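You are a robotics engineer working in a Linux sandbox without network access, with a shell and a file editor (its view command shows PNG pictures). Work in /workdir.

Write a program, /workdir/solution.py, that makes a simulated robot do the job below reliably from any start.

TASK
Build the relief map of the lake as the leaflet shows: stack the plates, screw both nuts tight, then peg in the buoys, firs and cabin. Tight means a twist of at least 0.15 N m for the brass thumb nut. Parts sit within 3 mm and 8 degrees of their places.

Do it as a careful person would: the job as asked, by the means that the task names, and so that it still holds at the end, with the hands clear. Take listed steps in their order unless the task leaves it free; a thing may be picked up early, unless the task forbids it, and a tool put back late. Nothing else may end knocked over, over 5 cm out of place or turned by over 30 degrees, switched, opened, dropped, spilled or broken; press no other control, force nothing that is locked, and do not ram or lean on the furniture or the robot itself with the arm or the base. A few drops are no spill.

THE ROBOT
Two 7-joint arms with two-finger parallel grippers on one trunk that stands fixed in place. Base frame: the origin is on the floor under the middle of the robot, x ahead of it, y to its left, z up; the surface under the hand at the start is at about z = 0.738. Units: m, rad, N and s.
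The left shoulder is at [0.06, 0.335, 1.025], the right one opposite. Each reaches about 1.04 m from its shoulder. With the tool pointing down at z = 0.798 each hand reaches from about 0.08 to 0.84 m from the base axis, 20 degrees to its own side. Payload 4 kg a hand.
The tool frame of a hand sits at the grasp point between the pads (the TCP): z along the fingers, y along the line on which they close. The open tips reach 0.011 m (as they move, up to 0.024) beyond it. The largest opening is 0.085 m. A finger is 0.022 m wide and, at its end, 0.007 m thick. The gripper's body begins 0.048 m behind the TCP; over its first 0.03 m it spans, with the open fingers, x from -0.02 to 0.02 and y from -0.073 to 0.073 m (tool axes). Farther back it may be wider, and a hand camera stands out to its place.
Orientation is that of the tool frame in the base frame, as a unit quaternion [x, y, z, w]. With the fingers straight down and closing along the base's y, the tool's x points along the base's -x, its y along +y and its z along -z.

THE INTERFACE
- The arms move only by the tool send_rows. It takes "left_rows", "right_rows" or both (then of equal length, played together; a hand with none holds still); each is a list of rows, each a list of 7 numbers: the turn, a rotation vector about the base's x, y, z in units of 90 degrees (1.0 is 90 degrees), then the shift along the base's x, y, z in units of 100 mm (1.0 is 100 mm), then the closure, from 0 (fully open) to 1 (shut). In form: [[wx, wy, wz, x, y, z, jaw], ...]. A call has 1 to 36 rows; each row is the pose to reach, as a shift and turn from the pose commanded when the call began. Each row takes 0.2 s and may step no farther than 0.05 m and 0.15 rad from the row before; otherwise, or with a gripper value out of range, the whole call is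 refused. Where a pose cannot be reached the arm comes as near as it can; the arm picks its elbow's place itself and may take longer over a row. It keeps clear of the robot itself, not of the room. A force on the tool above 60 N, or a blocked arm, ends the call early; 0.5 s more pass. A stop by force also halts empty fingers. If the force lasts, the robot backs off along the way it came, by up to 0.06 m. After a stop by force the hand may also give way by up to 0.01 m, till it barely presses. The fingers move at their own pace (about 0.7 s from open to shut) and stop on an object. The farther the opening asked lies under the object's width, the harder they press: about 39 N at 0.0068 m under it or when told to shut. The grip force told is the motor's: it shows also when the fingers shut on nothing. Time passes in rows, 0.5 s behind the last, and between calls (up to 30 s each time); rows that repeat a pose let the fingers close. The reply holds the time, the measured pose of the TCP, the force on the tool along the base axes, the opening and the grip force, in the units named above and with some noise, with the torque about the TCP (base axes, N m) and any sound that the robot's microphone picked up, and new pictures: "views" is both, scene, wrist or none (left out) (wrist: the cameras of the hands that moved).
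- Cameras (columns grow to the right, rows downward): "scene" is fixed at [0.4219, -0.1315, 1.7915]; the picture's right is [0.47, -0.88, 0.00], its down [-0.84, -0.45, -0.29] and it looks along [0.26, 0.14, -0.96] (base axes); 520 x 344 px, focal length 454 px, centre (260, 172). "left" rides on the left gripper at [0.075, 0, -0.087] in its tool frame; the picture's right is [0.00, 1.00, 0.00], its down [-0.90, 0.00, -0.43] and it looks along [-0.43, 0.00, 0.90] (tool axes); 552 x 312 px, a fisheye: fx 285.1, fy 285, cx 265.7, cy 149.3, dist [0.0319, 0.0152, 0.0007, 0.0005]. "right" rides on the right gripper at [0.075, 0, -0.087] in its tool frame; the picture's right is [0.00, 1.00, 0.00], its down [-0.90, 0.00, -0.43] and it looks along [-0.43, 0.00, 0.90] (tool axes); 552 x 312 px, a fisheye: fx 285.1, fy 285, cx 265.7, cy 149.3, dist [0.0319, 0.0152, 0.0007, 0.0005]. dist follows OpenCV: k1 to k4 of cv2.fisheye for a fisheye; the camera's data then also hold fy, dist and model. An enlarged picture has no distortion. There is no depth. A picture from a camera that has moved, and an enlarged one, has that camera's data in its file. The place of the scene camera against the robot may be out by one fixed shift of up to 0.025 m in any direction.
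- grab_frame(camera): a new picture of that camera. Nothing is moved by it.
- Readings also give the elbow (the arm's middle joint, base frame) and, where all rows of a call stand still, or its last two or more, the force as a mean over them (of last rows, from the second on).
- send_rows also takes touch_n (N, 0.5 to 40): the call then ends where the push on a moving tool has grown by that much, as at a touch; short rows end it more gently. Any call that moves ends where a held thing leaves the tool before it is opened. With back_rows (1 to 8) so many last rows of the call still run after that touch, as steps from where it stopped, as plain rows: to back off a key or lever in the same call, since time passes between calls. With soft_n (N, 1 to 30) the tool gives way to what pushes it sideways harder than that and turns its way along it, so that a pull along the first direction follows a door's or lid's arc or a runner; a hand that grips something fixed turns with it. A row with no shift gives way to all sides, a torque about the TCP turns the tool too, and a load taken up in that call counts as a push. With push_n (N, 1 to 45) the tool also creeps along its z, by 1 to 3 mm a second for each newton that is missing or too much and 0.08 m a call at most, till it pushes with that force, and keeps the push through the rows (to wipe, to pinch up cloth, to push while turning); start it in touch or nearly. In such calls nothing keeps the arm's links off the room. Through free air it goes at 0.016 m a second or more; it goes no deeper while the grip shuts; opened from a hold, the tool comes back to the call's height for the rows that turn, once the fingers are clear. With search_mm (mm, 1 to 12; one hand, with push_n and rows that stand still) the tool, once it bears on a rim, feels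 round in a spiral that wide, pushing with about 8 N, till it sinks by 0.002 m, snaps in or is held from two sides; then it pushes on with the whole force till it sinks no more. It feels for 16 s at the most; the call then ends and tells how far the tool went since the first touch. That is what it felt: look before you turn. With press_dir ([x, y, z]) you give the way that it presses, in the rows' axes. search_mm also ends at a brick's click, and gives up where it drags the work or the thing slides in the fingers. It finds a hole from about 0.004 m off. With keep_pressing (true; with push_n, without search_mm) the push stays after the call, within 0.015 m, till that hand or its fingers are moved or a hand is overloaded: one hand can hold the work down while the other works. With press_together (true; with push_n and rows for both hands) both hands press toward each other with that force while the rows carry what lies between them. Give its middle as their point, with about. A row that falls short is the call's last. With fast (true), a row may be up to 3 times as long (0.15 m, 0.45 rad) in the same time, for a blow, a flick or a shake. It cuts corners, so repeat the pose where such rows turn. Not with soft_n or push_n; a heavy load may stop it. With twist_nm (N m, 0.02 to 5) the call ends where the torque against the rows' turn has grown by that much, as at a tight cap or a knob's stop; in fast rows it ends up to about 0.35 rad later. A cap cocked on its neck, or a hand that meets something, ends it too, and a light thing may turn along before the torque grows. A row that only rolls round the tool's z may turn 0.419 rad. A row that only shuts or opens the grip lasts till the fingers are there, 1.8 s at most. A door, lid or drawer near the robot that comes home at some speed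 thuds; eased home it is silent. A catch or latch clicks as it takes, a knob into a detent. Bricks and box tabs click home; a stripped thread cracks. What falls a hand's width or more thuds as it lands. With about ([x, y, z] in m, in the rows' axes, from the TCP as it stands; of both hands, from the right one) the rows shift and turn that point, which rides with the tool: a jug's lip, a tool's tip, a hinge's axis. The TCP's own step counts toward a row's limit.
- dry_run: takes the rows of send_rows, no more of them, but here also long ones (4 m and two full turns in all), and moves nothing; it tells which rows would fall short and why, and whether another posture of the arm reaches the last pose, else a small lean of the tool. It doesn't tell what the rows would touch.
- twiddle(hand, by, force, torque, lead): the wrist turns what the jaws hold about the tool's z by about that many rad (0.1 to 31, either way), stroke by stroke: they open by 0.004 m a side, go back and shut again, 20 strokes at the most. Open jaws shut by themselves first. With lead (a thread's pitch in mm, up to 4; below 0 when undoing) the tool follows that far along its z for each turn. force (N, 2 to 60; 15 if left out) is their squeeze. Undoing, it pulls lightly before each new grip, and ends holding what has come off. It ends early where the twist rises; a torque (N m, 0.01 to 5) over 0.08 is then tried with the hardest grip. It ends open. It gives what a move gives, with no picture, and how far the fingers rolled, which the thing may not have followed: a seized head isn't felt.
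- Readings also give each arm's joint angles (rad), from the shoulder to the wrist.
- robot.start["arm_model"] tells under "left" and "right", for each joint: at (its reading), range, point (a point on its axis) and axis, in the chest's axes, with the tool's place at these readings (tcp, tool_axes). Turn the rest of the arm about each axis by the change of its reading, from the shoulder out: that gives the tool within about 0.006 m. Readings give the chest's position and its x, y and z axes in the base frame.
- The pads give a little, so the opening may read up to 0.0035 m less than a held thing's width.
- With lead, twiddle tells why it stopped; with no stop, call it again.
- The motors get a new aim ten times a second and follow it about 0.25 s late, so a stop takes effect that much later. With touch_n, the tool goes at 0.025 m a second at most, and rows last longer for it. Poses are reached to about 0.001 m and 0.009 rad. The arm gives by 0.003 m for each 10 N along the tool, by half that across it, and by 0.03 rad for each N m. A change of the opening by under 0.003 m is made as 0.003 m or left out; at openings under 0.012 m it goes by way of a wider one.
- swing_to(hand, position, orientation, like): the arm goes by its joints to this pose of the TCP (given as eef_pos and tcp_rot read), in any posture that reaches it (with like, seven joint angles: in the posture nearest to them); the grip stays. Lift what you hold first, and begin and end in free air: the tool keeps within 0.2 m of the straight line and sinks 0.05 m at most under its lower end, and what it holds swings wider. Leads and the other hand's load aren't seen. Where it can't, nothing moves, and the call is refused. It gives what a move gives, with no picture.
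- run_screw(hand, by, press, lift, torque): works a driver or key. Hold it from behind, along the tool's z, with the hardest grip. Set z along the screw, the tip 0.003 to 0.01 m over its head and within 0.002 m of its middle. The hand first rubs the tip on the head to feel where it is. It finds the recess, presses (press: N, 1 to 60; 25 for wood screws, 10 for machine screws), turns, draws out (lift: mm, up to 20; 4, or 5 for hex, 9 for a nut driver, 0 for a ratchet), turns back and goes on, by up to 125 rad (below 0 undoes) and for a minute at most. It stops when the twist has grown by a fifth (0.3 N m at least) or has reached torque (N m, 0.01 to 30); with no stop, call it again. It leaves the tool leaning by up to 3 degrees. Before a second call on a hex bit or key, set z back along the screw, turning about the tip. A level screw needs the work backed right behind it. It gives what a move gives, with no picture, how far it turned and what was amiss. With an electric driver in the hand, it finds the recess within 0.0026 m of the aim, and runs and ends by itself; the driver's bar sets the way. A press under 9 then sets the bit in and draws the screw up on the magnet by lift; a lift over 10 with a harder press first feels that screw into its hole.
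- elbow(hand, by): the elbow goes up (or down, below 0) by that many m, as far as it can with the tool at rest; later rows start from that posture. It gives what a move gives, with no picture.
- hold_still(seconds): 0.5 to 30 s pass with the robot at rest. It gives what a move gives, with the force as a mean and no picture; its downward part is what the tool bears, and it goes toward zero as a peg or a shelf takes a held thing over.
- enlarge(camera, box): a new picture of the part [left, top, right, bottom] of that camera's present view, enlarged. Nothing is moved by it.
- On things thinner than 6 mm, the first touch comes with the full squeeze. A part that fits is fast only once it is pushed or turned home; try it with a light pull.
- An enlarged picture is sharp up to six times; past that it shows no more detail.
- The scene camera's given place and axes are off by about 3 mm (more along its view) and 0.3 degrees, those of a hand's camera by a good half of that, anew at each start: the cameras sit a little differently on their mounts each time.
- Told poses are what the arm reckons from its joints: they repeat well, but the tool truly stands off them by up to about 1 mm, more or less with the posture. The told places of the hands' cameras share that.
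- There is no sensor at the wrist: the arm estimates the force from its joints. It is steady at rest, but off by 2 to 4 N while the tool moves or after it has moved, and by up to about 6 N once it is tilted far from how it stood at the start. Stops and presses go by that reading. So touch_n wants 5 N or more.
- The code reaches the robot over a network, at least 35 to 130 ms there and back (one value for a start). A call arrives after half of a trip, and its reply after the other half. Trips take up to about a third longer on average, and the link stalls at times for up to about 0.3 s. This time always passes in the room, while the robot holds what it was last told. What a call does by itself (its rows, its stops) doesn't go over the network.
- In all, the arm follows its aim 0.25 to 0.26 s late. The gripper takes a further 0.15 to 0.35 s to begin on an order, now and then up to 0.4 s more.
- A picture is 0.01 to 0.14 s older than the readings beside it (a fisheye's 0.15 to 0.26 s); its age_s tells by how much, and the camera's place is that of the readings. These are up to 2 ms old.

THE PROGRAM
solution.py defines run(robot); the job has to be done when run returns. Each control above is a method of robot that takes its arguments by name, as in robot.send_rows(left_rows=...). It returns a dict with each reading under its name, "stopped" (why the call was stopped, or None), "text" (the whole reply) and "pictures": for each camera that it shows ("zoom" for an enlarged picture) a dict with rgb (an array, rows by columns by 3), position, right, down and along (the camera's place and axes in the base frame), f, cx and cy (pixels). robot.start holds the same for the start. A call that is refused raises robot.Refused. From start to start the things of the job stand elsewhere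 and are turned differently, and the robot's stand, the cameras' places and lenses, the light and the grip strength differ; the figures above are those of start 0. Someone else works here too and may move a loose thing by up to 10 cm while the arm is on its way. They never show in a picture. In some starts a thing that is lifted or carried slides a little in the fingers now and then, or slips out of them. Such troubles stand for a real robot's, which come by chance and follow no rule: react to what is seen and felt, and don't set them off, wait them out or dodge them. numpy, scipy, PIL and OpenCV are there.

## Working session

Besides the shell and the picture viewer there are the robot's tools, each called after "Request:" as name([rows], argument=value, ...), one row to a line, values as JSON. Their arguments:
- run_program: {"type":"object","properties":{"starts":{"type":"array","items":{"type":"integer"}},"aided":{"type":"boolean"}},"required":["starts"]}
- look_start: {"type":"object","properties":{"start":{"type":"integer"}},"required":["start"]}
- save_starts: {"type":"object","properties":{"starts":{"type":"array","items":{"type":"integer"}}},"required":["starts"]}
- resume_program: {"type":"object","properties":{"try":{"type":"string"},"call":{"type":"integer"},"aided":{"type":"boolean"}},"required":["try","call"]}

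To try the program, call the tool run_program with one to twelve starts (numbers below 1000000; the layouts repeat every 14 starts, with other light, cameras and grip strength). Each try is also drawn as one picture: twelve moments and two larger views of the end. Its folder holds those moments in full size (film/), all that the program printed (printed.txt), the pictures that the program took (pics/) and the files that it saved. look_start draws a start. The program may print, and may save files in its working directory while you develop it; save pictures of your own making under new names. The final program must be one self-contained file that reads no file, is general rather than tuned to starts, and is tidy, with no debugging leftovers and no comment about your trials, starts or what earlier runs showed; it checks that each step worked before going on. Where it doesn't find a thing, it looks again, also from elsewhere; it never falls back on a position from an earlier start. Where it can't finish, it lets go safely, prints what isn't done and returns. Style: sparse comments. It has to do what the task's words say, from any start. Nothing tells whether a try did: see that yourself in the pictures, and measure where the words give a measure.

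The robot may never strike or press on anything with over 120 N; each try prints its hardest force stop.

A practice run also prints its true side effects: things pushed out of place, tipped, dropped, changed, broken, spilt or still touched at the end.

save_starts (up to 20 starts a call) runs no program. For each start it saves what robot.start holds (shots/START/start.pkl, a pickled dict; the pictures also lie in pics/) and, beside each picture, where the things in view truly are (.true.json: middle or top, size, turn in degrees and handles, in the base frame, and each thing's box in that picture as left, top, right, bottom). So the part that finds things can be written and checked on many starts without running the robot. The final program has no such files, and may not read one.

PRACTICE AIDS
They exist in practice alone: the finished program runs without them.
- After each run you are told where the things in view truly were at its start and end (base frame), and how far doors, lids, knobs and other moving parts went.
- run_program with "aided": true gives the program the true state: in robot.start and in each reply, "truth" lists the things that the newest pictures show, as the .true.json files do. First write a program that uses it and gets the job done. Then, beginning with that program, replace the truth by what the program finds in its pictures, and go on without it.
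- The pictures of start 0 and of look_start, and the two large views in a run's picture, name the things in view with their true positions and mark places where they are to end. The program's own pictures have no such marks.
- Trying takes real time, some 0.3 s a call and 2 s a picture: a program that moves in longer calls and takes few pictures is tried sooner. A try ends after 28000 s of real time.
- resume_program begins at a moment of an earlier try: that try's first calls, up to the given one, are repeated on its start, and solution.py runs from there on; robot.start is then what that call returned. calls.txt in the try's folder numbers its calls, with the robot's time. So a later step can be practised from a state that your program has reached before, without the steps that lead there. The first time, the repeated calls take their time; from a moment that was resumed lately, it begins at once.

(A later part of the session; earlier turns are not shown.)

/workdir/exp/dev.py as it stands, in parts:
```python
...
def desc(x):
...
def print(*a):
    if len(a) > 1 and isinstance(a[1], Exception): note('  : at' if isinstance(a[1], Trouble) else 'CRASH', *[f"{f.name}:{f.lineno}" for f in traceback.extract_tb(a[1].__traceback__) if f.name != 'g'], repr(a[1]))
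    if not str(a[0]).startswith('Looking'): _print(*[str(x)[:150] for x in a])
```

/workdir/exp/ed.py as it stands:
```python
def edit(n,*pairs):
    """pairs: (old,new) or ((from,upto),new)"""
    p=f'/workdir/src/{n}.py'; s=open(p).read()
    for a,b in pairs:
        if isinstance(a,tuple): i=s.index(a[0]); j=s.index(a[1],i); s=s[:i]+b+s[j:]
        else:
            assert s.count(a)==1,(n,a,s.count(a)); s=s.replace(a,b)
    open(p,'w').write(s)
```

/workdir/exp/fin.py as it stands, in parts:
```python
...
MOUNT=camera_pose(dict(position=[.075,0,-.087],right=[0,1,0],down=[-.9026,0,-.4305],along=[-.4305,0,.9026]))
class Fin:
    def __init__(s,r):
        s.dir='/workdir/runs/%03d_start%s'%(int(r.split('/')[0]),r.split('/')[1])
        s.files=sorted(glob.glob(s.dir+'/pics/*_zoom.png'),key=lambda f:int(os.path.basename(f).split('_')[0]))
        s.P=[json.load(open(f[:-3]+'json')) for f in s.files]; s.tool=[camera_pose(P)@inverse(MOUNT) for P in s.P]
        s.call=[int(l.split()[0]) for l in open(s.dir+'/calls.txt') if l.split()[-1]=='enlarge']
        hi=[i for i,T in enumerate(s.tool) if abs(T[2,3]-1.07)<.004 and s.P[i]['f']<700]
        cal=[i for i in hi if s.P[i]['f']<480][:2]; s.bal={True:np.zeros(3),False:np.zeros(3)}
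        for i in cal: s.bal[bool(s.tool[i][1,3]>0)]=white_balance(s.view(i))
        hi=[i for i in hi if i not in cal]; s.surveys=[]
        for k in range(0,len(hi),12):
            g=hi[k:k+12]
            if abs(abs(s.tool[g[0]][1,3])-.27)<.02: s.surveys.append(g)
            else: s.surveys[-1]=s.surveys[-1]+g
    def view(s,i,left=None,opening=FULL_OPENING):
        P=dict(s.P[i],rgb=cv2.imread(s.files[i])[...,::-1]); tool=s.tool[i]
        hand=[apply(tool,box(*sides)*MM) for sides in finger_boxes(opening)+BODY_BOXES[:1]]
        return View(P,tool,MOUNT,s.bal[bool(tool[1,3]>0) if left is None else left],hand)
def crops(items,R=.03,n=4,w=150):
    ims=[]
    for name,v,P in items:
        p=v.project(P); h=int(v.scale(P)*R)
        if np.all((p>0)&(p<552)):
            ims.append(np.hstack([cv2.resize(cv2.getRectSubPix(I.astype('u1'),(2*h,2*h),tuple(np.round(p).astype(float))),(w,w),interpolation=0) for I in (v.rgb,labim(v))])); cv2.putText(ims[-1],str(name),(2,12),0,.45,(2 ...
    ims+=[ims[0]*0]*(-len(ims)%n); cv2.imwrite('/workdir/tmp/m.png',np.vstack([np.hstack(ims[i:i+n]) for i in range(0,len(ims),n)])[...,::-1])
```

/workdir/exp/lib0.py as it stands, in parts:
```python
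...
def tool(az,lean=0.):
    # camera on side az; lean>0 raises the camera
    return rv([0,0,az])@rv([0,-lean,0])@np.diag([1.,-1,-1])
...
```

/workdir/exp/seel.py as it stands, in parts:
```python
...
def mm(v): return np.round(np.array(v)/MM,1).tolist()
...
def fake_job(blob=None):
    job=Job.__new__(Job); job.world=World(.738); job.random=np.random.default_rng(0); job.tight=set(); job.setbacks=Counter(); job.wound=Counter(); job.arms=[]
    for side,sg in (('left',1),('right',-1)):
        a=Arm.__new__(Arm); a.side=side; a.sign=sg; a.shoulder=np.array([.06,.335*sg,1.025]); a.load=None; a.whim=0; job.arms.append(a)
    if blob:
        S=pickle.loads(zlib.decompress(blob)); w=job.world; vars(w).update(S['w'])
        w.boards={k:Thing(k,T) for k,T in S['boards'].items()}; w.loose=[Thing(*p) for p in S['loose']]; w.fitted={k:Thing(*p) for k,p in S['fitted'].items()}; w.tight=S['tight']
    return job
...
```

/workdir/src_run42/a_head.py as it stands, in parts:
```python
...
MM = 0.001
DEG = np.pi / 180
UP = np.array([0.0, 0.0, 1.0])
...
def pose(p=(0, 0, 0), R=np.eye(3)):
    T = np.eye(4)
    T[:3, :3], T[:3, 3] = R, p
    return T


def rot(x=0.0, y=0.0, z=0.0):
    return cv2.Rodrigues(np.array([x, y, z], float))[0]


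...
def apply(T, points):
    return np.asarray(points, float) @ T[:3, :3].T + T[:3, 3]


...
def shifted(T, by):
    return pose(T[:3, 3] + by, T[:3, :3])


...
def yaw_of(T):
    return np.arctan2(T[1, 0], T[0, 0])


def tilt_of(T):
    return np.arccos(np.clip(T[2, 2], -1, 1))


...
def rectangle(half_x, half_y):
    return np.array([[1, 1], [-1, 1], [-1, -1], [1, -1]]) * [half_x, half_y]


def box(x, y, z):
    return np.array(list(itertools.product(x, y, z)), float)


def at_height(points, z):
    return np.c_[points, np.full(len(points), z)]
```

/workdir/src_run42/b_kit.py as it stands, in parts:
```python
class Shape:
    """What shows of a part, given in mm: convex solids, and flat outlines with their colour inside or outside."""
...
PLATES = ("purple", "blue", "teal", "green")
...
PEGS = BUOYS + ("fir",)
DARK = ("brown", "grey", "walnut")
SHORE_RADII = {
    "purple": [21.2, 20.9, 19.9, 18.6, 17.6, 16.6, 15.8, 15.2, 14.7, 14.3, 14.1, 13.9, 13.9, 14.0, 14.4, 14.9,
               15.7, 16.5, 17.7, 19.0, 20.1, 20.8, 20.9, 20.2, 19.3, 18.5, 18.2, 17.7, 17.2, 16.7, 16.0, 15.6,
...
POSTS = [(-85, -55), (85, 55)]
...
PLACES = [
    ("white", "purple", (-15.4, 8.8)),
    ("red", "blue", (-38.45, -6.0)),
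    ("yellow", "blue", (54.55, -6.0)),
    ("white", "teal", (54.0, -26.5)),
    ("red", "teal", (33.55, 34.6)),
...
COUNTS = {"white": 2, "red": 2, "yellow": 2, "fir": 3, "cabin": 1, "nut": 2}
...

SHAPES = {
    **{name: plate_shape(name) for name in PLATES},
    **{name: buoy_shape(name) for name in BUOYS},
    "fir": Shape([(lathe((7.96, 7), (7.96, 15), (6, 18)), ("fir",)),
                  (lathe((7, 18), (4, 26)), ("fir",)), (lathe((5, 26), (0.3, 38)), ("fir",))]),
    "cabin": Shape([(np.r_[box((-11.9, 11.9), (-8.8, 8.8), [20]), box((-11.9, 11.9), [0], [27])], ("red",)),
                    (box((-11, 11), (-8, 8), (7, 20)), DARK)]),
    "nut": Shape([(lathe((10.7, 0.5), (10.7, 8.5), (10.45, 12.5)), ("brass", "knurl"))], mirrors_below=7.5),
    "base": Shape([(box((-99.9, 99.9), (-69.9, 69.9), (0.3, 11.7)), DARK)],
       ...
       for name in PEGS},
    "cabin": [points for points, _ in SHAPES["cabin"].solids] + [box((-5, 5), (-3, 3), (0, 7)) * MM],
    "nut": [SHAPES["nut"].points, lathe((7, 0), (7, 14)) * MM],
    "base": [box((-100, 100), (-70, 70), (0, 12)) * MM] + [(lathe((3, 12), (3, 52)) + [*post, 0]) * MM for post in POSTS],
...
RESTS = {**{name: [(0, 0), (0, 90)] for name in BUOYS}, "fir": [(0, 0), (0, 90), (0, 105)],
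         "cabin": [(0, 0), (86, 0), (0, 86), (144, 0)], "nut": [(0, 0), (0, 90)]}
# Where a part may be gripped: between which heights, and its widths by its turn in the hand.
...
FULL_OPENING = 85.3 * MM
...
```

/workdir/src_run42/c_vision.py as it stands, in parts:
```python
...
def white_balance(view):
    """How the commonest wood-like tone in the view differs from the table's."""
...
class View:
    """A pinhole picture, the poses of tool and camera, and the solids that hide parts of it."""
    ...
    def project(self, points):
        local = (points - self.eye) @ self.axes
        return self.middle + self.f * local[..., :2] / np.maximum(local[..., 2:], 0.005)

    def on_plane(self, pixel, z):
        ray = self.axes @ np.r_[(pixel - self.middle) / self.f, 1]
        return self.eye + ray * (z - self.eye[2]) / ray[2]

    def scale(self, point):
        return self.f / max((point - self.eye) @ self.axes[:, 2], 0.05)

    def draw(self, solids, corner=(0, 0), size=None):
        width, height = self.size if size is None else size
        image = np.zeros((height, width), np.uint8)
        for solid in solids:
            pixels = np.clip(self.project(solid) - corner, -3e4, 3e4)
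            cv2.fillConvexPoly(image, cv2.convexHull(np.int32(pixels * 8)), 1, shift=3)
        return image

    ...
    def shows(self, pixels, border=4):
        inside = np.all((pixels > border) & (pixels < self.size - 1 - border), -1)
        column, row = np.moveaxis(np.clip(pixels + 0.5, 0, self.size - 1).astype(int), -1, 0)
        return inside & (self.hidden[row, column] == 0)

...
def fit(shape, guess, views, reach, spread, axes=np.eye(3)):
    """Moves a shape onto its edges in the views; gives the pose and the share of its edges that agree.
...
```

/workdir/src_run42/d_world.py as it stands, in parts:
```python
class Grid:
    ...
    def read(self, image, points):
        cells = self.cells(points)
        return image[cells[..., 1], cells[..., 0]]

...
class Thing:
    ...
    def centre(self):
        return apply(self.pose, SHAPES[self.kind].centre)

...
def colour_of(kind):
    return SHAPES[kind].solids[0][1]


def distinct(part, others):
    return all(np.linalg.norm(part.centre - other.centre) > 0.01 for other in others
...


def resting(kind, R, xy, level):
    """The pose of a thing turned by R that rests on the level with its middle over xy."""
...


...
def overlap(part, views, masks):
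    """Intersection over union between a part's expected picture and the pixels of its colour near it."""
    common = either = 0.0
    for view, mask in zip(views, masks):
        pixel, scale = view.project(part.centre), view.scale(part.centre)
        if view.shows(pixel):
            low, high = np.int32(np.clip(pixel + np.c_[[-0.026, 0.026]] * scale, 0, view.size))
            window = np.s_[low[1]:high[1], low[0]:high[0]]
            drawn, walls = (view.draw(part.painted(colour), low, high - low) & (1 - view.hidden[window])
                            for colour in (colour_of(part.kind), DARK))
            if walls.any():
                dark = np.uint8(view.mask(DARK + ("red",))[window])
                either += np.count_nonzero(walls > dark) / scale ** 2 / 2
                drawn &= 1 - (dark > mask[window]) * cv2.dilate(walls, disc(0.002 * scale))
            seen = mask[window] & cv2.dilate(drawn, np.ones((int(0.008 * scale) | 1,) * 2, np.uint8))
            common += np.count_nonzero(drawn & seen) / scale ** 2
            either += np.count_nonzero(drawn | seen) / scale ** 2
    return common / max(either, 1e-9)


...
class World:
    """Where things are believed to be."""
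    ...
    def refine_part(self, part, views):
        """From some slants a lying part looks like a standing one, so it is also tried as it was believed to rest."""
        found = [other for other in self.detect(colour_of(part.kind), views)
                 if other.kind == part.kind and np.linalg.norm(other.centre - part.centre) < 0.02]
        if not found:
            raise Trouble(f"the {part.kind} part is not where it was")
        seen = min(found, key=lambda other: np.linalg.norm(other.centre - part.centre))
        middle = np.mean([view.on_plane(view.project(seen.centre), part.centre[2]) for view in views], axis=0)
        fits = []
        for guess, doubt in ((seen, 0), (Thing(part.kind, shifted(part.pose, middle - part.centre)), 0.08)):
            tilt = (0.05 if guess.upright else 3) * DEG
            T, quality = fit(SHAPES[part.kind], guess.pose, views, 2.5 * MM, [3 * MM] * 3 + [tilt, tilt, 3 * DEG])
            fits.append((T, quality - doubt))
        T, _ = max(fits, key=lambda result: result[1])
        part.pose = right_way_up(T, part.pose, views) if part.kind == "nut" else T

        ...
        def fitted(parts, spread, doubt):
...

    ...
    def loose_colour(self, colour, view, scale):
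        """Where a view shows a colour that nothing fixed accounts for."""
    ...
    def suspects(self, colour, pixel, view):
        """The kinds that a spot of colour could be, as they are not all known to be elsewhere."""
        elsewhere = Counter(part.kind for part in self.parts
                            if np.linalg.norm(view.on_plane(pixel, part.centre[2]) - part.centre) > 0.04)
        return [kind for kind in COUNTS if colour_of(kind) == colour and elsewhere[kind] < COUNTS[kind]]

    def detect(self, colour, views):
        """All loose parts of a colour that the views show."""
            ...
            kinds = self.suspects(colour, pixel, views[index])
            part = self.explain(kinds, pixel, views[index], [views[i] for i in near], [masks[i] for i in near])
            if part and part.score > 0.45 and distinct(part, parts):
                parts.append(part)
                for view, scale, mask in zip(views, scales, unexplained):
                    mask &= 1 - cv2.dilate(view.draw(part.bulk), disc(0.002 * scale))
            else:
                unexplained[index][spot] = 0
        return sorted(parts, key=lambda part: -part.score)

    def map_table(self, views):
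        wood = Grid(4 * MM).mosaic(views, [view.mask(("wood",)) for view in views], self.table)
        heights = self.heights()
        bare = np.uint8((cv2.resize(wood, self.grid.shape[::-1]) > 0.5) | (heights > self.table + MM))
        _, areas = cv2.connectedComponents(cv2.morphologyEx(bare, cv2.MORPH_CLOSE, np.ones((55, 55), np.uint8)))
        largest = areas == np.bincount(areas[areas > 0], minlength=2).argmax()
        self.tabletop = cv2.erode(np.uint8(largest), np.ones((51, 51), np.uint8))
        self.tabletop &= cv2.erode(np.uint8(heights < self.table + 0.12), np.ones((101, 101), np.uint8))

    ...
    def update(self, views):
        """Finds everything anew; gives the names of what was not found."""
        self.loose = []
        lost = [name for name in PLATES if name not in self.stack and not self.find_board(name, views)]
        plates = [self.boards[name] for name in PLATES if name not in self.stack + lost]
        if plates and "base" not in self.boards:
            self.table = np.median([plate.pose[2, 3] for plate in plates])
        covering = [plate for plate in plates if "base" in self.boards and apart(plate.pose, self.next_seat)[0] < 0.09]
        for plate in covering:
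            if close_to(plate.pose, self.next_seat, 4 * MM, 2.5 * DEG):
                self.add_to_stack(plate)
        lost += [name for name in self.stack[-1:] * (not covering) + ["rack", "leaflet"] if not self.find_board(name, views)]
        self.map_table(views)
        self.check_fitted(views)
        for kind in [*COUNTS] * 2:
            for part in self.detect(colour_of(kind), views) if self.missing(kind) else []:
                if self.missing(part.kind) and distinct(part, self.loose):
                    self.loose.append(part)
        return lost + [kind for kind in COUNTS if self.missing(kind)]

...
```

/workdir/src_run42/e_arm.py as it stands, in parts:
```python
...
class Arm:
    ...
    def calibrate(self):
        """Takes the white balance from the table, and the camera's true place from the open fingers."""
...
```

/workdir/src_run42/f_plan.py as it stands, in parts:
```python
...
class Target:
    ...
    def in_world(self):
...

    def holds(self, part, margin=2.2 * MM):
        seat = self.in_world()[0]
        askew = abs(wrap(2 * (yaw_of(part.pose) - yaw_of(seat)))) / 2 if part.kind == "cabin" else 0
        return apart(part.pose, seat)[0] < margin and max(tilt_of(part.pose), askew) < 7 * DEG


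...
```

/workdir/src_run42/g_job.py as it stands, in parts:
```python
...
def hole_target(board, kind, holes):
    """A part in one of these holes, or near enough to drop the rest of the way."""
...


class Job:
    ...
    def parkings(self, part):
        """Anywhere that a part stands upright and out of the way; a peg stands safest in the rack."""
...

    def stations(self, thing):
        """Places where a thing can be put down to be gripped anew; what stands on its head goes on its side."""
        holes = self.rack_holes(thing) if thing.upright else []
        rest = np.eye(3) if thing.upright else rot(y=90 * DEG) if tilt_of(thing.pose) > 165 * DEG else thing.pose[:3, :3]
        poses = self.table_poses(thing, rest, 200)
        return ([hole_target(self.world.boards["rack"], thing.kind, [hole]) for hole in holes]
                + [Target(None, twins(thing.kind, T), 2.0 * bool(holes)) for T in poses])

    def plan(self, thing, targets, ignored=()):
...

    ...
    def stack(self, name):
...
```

View /workdir/tmp/m.png

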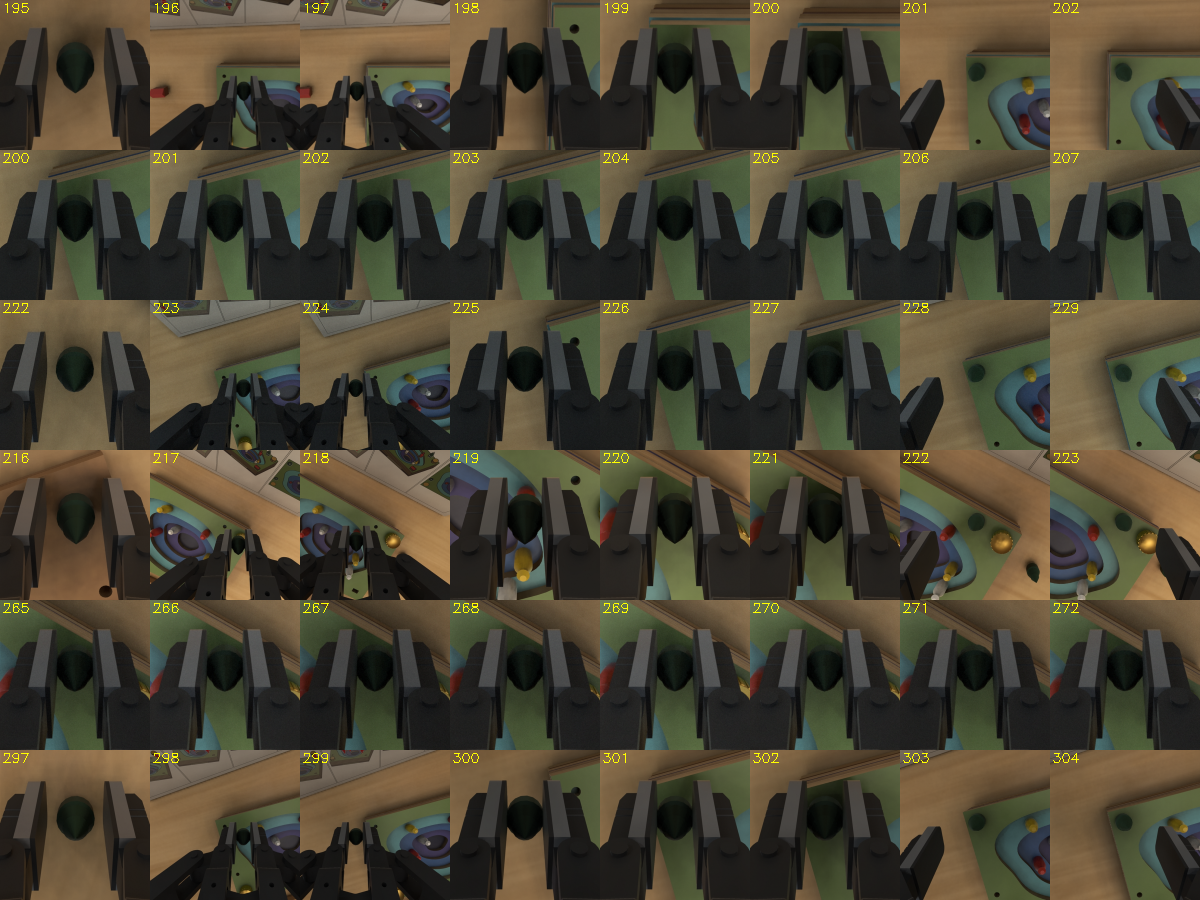

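```bash
cd /workdir && grep -h "refine_seated fir" runs/04[01]*/notes.txt | grep -o "q[01]\.[0-9]*" | sort | head -14 | tr '\n' ' '; cat > tmp/k.py <<'E'
exec(open('/workdir/exp/fin.py').read())
it=[]
for r,ids,left,P in (('42/113',(199,201,202),True,[783,203,802]),('42/115',(200,226,228,229),True,[811,119,806]),('42/116',(220,222,223),False,[791,168,796]),('42/122',(265,),False,[802,-22,806]),('42/122',(301,303,304),True,[807,118,806])):
    F=Fin(r); P=np.array(P)*MM; left=left or r=='42/116'; V=[F.view(i,left,FULL_OPENING if F.tool[i][2,3]>.85 else .016) for i in ids]
    it+=[(i,v,P) for i,v in zip(ids,V)]
    T,q=fit(SHAPES['fir'],pose(P-.019*UP),V[-2:],3*MM,[2*MM]*3+[3*DEG,3*DEG,5*DEG]); print(r,F.bal[left].round(2),q,mm(T[:3,3]-P+.019*UP),tilt_of(T)/DEG)
crops(it,.022)
E
python3 tmp/k.py; sed -n '/def find_edges/,/^def fit/p' src/c_vision.py
```

```text
q0.84 q0.95 q0.97 q0.97 q0.97 q0.97 q0.97 q0.97 q0.98 q0.98 q0.98 q0.98 q0.98 q0.98 42/113 [-0.02  0.11  0.01] 0.9826086956521739 [-0.8, -0.6, -0.2] 0.3958290869578108
42/115 [-0.1   0.15 -0.13] 0.9652173913043478 [-0.4, 1.0, 3.2] 0.5402926762061684
42/116 [-0.    0.07  0.11] 1.0 [0.7, 1.5, 2.3] 0.9644403528423755
42/122 [-0.08  0.14  0.05] 0.7111111111111111 [-1.2, 1.3, -0.1] 0.7565939288132709
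42/122 [-0.01  0.1  -0.01] 1.0 [-0.4, 0.1, -1.6] 0.6592956337385595
    def find_edges(self, pixels, normals, colours, span):
        """Offsets along the outward normals at which a region of these colours ends; nan for none."""
        steps = np.arange(-round(span) - 6, round(span) + 6.1, 0.5)
        line = pixels[:, None] + steps[None, :, None] * normals[:, None]
        across = normals[:, None, ::-1] * [1, -1]
        grids = [np.float32(line + side * across) for side in (-1.2, 0, 1.2)]

        def sample(image):
            return sum(cv2.remap(image, grid, None, cv2.INTER_LINEAR, borderMode=cv2.BORDER_REPLICATE)
                       for grid in grids) / 3

        slope = gaussian_filter1d(sample(self.rgb), 1.6, axis=1, order=1)
        if colours[0] in PLATES:
            # Wood, cut edges and shadows differ only along this direction.
            wood = np.array([0.741, 0.571, 0.353])
            slope = slope - 0.9 * (slope @ wood)[..., None] * wood
        slope = np.linalg.norm(slope, axis=2)
        inside = outside = uniform_filter1d(sample(self.mask(colours)), 7, axis=1)
        if colours[0] in PEGS + ("brass",):
            # A round part loses its colour towards its rim.
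            inside = np.maximum(inside, 0.8 * maximum_filter1d(inside, 2 * int(self.f * 0.014) + 1, axis=1,
                                                               origin=int(self.f * 0.014)))
            dark = uniform_filter1d(sample(self.mask(DARK + ("knurl",))), 7, axis=1)
            inside, outside = np.maximum(inside, 0.6 * dark), outside * (1 - 0.6 * dark)
        ending = inside[:, 6:-18] - outside[:, 18:-6]
        nearness = 1 - 0.5 * (steps[12:-12] / steps[-13]) ** 2
        rows = np.arange(len(pixels))
        best = np.argmax(slope[:, 12:-12] * ending * nearness, 1)
        found = ending[rows, best] > 0.3
        best = best + 12
        for _ in range(3):
            best = best + np.argmax([slope[rows, best + k] for k in (-1, 0, 1)], 0) - 1
        before, peak, after = (slope[rows, best + k] for k in (-1, 0, 1))
        fraction = np.clip((after - before) / (4 * peak - 2 * before - 2 * after + 1e-6), -1, 1)
        return np.where(found & (peak > 0.8), steps[best] + 0.5 * fraction, np.nan)


def along_outline(view, corners, spacing):
    """Points on a closed polygon, spaced evenly in the picture, with their pixels and outward normals."""
    pixels = view.project(corners)
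    sides = np.roll(pixels, -1, 0) - pixels
    lengths = np.linalg.norm(sides, axis=1) + 1e-9
    sense = np.sign(np.sum(pixels[:, 0] * sides[:, 1] - pixels[:, 1] * sides[:, 0]))
    near = np.all(abs(pixels + sides / 2 - view.size / 2) < (view.size + abs(sides)) / 2, 1)
    ends = np.r_[0, np.cumsum(np.minimum(lengths, 1000) * near + 1e-9)]
    count = max(int(ends[-1] / spacing), 12)
    place = np.interp((np.arange(count) + 0.5) * ends[-1] / count, ends, np.arange(len(ends)))
    side, part = place.astype(int), (place % 1)[:, None]
    points = corners[side] * (1 - part) + np.roll(corners, -1, 0)[side] * part
    return points, view.project(points), sense * sides[side, ::-1] * [1, -1] / lengths[side, None]


def outlines(shape, T, view):
    """The visible edges of a shape at pose T, as (points, pixels, normals, colours)."""
    hulls = []
    for solid, _ in shape.solids:
        points = apply(T, solid)
        hulls.append(points[cv2.convexHull(np.float32(view.project(points)), returnPoints=False)[:, 0]])
    flat = [np.float32(view.project(hull)) for hull in hulls]
    spacing = np.clip(view.scale(T[:3, 3]) * shape.radius / 15, 2.5, 9)
    for index, (hull, (_, colours)) in enumerate(zip(hulls, shape.solids)):
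        points, pixels, normals = along_outline(view, hull, spacing)
        keep = view.shows(pixels) & (apply(inverse(T), points)[:, 2] > shape.mirrors_below)
        for other, (_, other_colours) in enumerate(shape.solids):
            if other < index or (other > index and other_colours == colours):
                keep &= [cv2.pointPolygonTest(flat[other], tuple(pixel), False) < 0 for pixel in pixels + normals]
        if keep.any():
            yield points[keep], pixels[keep], normals[keep], colours
    for corners, colours, sign in shape.lines:
        points, pixels, normals = along_outline(view, apply(T, corners), spacing)
        keep = view.shows(pixels)
        if keep.any():
            yield points[keep], pixels[keep], sign * normals[keep], colours


def fit(shape, guess, views, reach, spread, axes=np.eye(3)):
```

View /workdir/tmp/m.png

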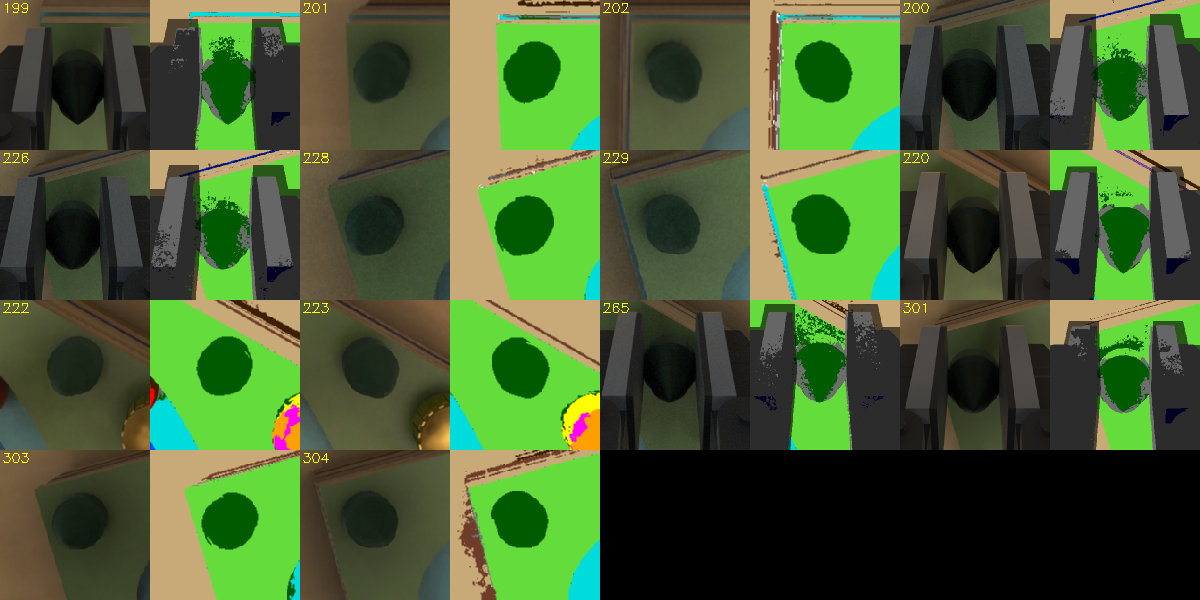

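```bash
cd /workdir && cat > tmp/l.py <<'E'
import glob,re,numpy as np
from collections import defaultdict
D=defaultdict(list)
for d in sorted(glob.glob('runs/04[01]_*')+glob.glob('runs/034_*')):
    L=open(d+'/notes.txt').read().split('\n')
    for i,l in enumerate(L):
        m=re.search(r'refine_seated (\w+) .* q([\d.]+) d(\[.*?\]) r(\[.*?\])',l)
        if m and m.group(1)!='nut':
            b=re.search(r' d(\[.*?\]) r(\[.*?\])',L[i-1]); D[m.group(1)].append(np.array(eval(m.group(3)))-eval(b.group(1)))
for k,v in D.items():
    v=np.array(v); print(k,len(v),v.mean(0).round(2),v.std(0).round(2),np.sort(np.linalg.norm(v,axis=1))[-8:].round(1))
E
python3 tmp/l.py; sed -n 1,66p exp/dev.py | cut -c1-200
```

```text
white 65 [ 0.19 -0.07  0.29] [0.29 0.34 0.5 ] [0.9 1.  1.  1.  1.1 1.1 1.2 2.3]
red 64 [0.05 0.04 0.25] [0.35 0.35 0.48] [0.9 1.  1.1 1.1 1.1 1.3 1.8 2.3]
yellow 62 [ 0.14 -0.11  0.39] [0.34 0.4  0.34] [0.9 1.  1.1 1.1 1.2 1.2 1.4 1.8]
fir 85 [ 0.22 -0.16  0.98] [0.32 0.35 0.35] [1.5 1.5 1.6 1.6 1.6 1.6 1.7 1.9]
cabin 26 [-0.01 -0.21 -0.37] [0.45 0.29 0.2 ] [0.8 0.8 0.8 0.8 0.9 0.9 1.1 1.4]
import pickle, time, traceback, sys
np.set_printoptions(suppress=True, linewidth=220)
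LOG = {'views': [], 'fits': [], 'n': 0, 'calls': 0, 'txt': [], 'states': []}
def note(*a):
    LOG['txt'].append(f"#{LOG['calls']} " + ' '.join(str(x) for x in a))
def mm(v): return np.round(np.array(v) / MM, 1).tolist()
def dpose(A, B): return f"d{mm(A[:3,3]-B[:3,3])} r{np.round(rotvec(A[:3,:3]@B[:3,:3].T)/DEG,1).tolist()}"
CAP = 5000
class Cap(BaseException): pass
_call = Arm.call
def call(self, control, **k):
    LOG['calls'] += 1
    r = _call(self, control, **k)
    LOG.setdefault('t0', r.get('time') or 0)
    if (r.get('time') or 0) > LOG['t0'] + CAP: raise Cap('time cap')
    h = self.side
    if control == 'dry_run':
        if 'every row' not in r['text']: note('DRY', h, mm(self.pose[:3,3]), self.joints.round(1).tolist(), r['text'][:300])
    elif control == 'enlarge':
        r['pictures']['zoom']['n'] = LOG['n']; LOG['n'] += 1
    else:
        rows = k.get(h + '_rows')
        note('  .', h[0], control if not rows else f'rows{len(rows)}', {a: b for a, b in k.items() if isinstance(b, (int, float))} or '', 't', r.get('time'),
             mm(self.pose[:3, 3]), 'F', r.get(h + '_wrist_force'), 'T', r.get(h + '_ft_torque'), 'w', round(self.opening / MM, 1), r.get(h + '_grasp_force'), r['stopped'] or '')
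        dj = self.joints - self.postures(self.pose[None])[0]
        if abs(dj).max() > .9 or control == 'swing_to': note('  . JOINTS', self.joints.round(1).tolist(), dj.round(1).tolist())
        snd = {a: b for a, b in r.items() if 'sound' in a or 'heard' in a or 'thud' in str(b)[:200]}
        if snd: note('SOUND', str(snd)[:150])
        if control == 'twiddle' or r['stopped'] or 'push_n' in k: note('  . TEXT', r['text'][:r['text'].find('time:')][:500], {a: b for a, b in r.items() if a not in self.robot.start})
    return r
Arm.call = call
_init = View.__init__
def init(self, picture, *a):
    _init(self, picture, *a)
    self.id = len(LOG['views'])
    LOG['views'].append(({k: v for k, v in picture.items() if k != 'rgb'}, a, LOG['calls']))
View.__init__ = init
_fit = fit
def fit(shape, guess, views, *a, **k):
    T, q = _fit(shape, guess, views, *a, **k)
    name = next((n for n, s in SHAPES.items() if s is shape), 'pads')
    by = sys._getframe(1).f_code.co_name
    if by != 'explain':
        note('  : fit', len(LOG['fits']), by, name, [v.id for v in views], f'q{q:.2f}', dpose(T, guess))
        LOG['fits'].append((name, guess, T, [v.id for v in views], a, k))
    return T, q
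fit = fit
def desc(x):
    if isinstance(x, Thing): return f"{x.kind}@{np.round(x.pose[:3,3]/MM).astype(int).tolist()}" + ('' if x.upright else f'tilt{tilt_of(x.pose)/DEG:.0f}')
    if isinstance(x, Plan):
        G = x.target.in_world()[x.choice or 0] @ inverse(x.grip.hold)
        o = lambda T: f"h{heading_of(T)/DEG:.0f} l{np.arctan2(T[2,0],-T[2,2])/DEG:.0f}"
        return f"[{x.arm.side} c{x.cost:.1f} g{x.grip.cost:.1f} w{x.grip.width/MM:.0f} {o(x.source)} -> {x.target.board.kind if x.target.board else 'table'} {np.round(G[:2,3]/MM).astype(int).tolist()}
    if isinstance(x, (list, tuple)): return '(' + ','.join(desc(y) for y in x) + ')'
    if isinstance(x, float): return f'{x:.4f}'
    return str(x) if isinstance(x, (str, bool, int, np.bool_)) else ''
def trace(cls, name, before=False, state=False):
    if not hasattr(cls, name): return
    f = getattr(cls, name)
    def g(self, *a, **k):
        if before: note(name.upper(), *map(desc, a))
        t = time.process_time()
        r = f(self, *a, **k)
        if not before: note(' ' + name, *map(desc, a), '=', desc(r), f'{time.process_time()-t:.0f}s')
        if state:
            note('  : state', len(LOG['states']))
```

```bash
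cd /workdir && cat > tmp/ed1.py <<'E'
exec(open('exp/ed.py').read())
edit('b_kit',
('''DARK = ("brown", "grey", "walnut")
''','''DARK = ("brown", "grey", "walnut")
RUDDY = ("brown", "walnut", "red")
'''),
('''SHAPES = {
''','''ROOF = np.r_[box((-11.9, 11.9), (-8.8, 8.8), [20]), box((-11.9, 11.9), [0], [27])]
WALLS = box((-11, 11), (-8, 8), (7, 20))
TENON = box((-5, 5), (-3, 3), (0, 7))
SHAPES = {
'''),
(('''    "cabin": Shape([(np.r_[box''','''    "nut": Shape('''),'''    "cabin": Shape([(ROOF, ("red",)), (WALLS, DARK)]),
    "upturned": Shape([(solid, RUDDY) for solid in (ROOF, WALLS, TENON)], [(at_height(rectangle(5, 3), 0), RUDDY, -1)]),
'''),
(('''    "cabin": [points for points''','''    "nut": [SHAPES'''),'''    **dict.fromkeys(("cabin", "upturned"), [solid * MM for solid in (ROOF, WALLS, TENON)]),
'''),
('''(0, 86), (144, 0)], "nut"''','''(0, 86), (144, 0)], "upturned": [(144, 0)], "nut"'''))
edit('d_world',
('''            if walls.any():
''','''            drawn &= 1 - view.draw([apply(part.pose, face) for face, _, _ in SHAPES[part.kind].lines], low, high - low)
            if walls.any():
'''),
('''self.detect(colour_of(part.kind), views)
''','''self.find_parts(part.kind, views)
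'''),
(('''        middle = np.mean([view.on_plane''','''            tilt = (0.05 if guess'''),'''        guesses, fits = [(seen, 0)], []
        if seen.upright and tilt_of(part.pose) > 45 * DEG:
            middle = np.mean([view.on_plane(view.project(seen.centre), part.centre[2]) for view in views], axis=0)
            guesses.append((Thing(part.kind, shifted(part.pose, middle - part.centre)), 0.08))
        for guess, doubt in guesses:
'''),
('''[kind for kind in COUNTS if colour_of(kind) == colour and elsewhere[kind] < COUNTS[kind]]''','''[kind for kind in RESTS if colour_of(kind) == colour and elsewhere[kind] < COUNTS.get(kind, 1)]'''),
('''    def map_table(self''','''    def find_parts(self, kind, views):
        """The loose parts of a kind's colour, the likeliest first; an upturned cabin hides its red roof."""
        parts = self.detect(colour_of(kind), views)
        if kind == "cabin" and all(part.score < 0.75 for part in parts if part.kind == kind):
            for part in self.detect(RUDDY, views):
                if part.score > 0.62 and tilt_of(part.pose) > 120 * DEG:
                    part.kind = kind
                    parts.append(part)
        parts.sort(key=lambda part: -part.score)
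        return [part for index, part in enumerate(parts) if distinct(part, parts[:index])]

    def map_table(self'''),
('''        return sorted(parts, key=lambda part: -part.score)
''','''        return parts
'''),
('''self.detect(colour_of(kind), views) if self.missing''','''self.find_parts(kind, views) if self.missing'''))
edit('f_plan',('margin=2.2 * MM','margin=2.8 * MM'))
edit('g_job',('''        rest = np.eye(3) if thing.upright else rot(y=90 * DEG) if tilt_of(thing.pose) > 165 * DEG else thing.pose[:3, :3]
''','''        rest = np.eye(3) if thing.upright else thing.pose[:3, :3]
        if tilt_of(thing.pose) > 130 * DEG:
            rest = rot(*np.multiply(RESTS[thing.kind][1], DEG))
'''))
E
python3 tmp/ed1.py; cat > tmp/k.py <<'E'
exec(open('/workdir/exp/fin.py').read())
ims=[]
for r,B,yaw,P in (('42/112',[739,18,746],-90,[421,-80,754]),('42/114',[727,108,751],-90,[360,-73,760])):
    F=Fin(r); job=fake_job(); w=job.world; w.update([F.view(i) for i in F.surveys[0]])
    T=w.boards['base'].pose
    for k,n in enumerate(PLATES): w.boards[n].pose=T@pose((12+8*k)*MM*UP); w.stack.append(n)
    for pl in PLACES[:-1]: w.fitted[pl]=Thing(pl[0],hole_target(w.boards[pl[1]],pl[0],[pl[2]]).in_world()[0])
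    for p in POSTS: w.fitted[p]=Thing('nut',T@pose(np.r_[p,44]*MM)); w.tight.add(p)
    for n in (12,24):
        V=[F.view(i) for i in F.surveys[-1][:n]]; t=time.time(); lost=w.update(V); print(r,n,lost,[f"{desc(p)} {p.score:.2f} mid {mm(apply(p.pose,.0135*UP))} yaw {yaw_of(p.pose)/DEG:.0f}" for p in w.loose],P,round(time.time()-t))
    print('  all',[f"{desc(p)} {p.score:.2f}" for p in w.detect(RUDDY,V)])
    p=w.loose[0]; t=time.time(); print(desc(job.plan(p,job.parkings(p))),round(time.time()-t))
E
python3 tmp/k.py
```

```text
42/112 12 [] ['cabin@[423, -84, 764]tilt144 0.76 mid [421.5, -76.6, 753.0] yaw -166'] [421, -80, 754] 12
42/112 24 [] ['cabin@[424, -86, 764]tilt144 0.72 mid [422.1, -78.5, 753.0] yaw -165'] [421, -80, 754] 27
  all ['upturned@[246, -640, 764]tilt144 0.51', 'upturned@[424, -86, 764]tilt144 0.72']
[left c2.0 g0.3 w22 h-75 l34 -> table [357, 372] h105 l-24] 2
42/114 12 ['cabin'] [] [360, -73, 760] 16
42/114 24 ['cabin'] [] [360, -73, 760] 41
  all ['upturned@[356, -58, 751]tilt78 0.58']Traceback (most recent call last):
  File "/workdir/tmp/k.py", line 12, in <module>
    p=w.loose[0]; t=time.time(); print(desc(job.plan(p,job.parkings(p))),round(time.time()-t))
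      ~~~~~~~^^^
IndexError: list index out of range
```

```bash
cd /workdir && cat > tmp/k2.py <<'E'
exec(open('/workdir/exp/fin.py').read())
F=Fin('42/114'); w=World(.749); w.update([F.view(i) for i in F.surveys[0]]); print(w.table)
P=np.array([.36,-.073,.76]); V=[v for v in map(F.view,F.surveys[-1]) if v.shows(v.project(P),15)]; M=[w.loose_colour(RUDDY,v,v.scale(P)) for v in V]
print([ (i,np.int32(F.view(i).project(P)).tolist()) for i in F.surveys[-1][:12] if F.view(i).shows(F.view(i).project(P),-40)], w.grid.read(w.tabletop,P))
for d in range(0,360,15):
    p=Thing('upturned',resting('upturned',rot(z=d*DEG)@rot(144*DEG),P,w.table)); o=overlap(p,V,M)
    p.pose,q=fit(SHAPES['upturned'],p.pose,V,2.5*MM,[2*MM,2*MM,.5*MM,.1*DEG,.1*DEG,8*DEG])
    if d%180 in (90,105,120): print(d,round(o,2),round(overlap(p,V,M),2),round(q,2),[round(overlap(p,[v],[m]),2) for v,m in zip(V,M)],mm(p.centre))
    if d==105: best=p
ims=[]
for v in V:
    im=v.rgb.astype('u1').copy(); c=np.int32(v.project(P)); im=cv2.resize(im[c[1]-30:c[1]+30,c[0]-30:c[0]+30],None,fx=5,fy=5)
    for s in best.bulk: cv2.polylines(im,[cv2.convexHull(np.int32((v.project(s)-c+30.5)*5))],True,(0,255,0))
    ims.append(np.pad(im,((0,300-im.shape[0]),(0,300-im.shape[1]),(0,0))))
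cv2.imwrite('tmp/m.png',np.hstack(ims)[...,::-1])
E
python3 tmp/k2.py
```

```text
0.7499570038257449
[(640, [246, 383]), (647, [503, 384])] 1
90 0.65 0.66 0.24 [np.float64(0.65), np.float64(0.63), np.float64(0.69), np.float64(0.67)] [359.7, -73.1, 760.8]
105 0.66 0.66 0.35 [np.float64(0.71), np.float64(0.58), np.float64(0.77), np.float64(0.63)] [360.3, -73.8, 760.7]
120 0.64 0.64 0.26 [np.float64(0.7), np.float64(0.56), np.float64(0.75), np.float64(0.61)] [360.5, -73.9, 760.7]
270 0.68 0.73 0.54 [np.float64(0.81), np.float64(0.65), np.float64(0.83), np.float64(0.65)] [360.7, -73.9, 760.6]
285 0.7 0.73 0.55 [np.float64(0.82), np.float64(0.65), np.float64(0.84), np.float64(0.65)] [360.7, -73.9, 760.6]
300 0.66 0.7 0.39 [np.float64(0.77), np.float64(0.65), np.float64(0.72), np.float64(0.66)] [360.5, -72.9, 760.8]
```

View /workdir/tmp/m.png

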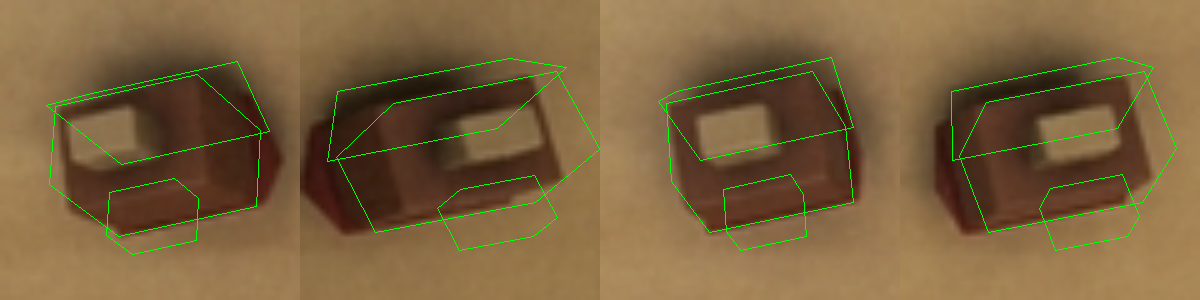

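```bash
cd /workdir && python3 - <<'E'
s=open('exp/fin.py').read()
s=s.replace("        for i in cal: s.bal[bool(s.tool[i][1,3]>0)]=white_balance(s.view(i))\n","""        s.mount={}; s.told={}
        for i in cal:
            k=bool(s.tool[i][1,3]>0); a=Arm.__new__(Arm); a.side='x'; a.readings={'x_gripper_width':FULL_OPENING}; a.balance=np.zeros(3); a.mount=a.told_mount=MOUNT
            a.picture=lambda *x:dict(s.P[i],rgb=cv2.imread(s.files[i])[...,::-1]); a.calibrate(); s.bal[k]=a.balance; s.mount[k]=a.mount
""").replace("        return View(P,tool,MOUNT,s.bal[bool(tool[1,3]>0) if left is None else left],hand)","        k=bool(tool[1,3]>0) if left is None else left\n        return View(P,tool,s.mount[k],s.bal[k],hand)")
open('exp/fin.py','w').write(s)
E
python3 tmp/k.py; python3 tmp/k2.py | sed 's/np.float64//g' | tail -3
```

```text
42/112 12 [] ['cabin@[423, -87, 767]tilt144 0.76 mid [421.5, -79.4, 756.0] yaw -166'] [421, -80, 754] 11
42/112 24 [] ['cabin@[423, -87, 767]tilt144 0.79 mid [421.3, -78.9, 755.6] yaw -167'] [421, -80, 754] 25
  all ['upturned@[246, -644, 767]tilt144 0.51', 'upturned@[423, -87, 767]tilt144 0.79']
[left c2.0 g0.3 w22 h-77 l34 -> table [366, 380] h-60 l-24] 2
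42/114 12 [] ['cabin@[369, -68, 772]tilt144 0.62 mid [360.8, -68.7, 760.9] yaw -87'] [360, -73, 760] 8
42/114 24 [] ['cabin@[368, -69, 772]tilt144 0.67 mid [360.4, -70.7, 761.0] yaw -78'] [360, -73, 760] 22
  all ['upturned@[368, -69, 772]tilt144 0.67', 'upturned@[226, -588, 772]tilt144 0.45']
[right c2.1 g0.3 w22 h12 l24 -> table [393, -469] h75 l-34] 2
270 0.7 0.77 0.56 [(0.81), (0.72), (0.83), (0.73)] [360.9, -73.7, 760.5]
285 0.72 0.77 0.56 [(0.81), (0.72), (0.83), (0.73)] [360.9, -73.7, 760.5]
300 0.69 0.75 0.46 [(0.81), (0.71), (0.77), (0.72)] [360.6, -73.4, 760.4]
```

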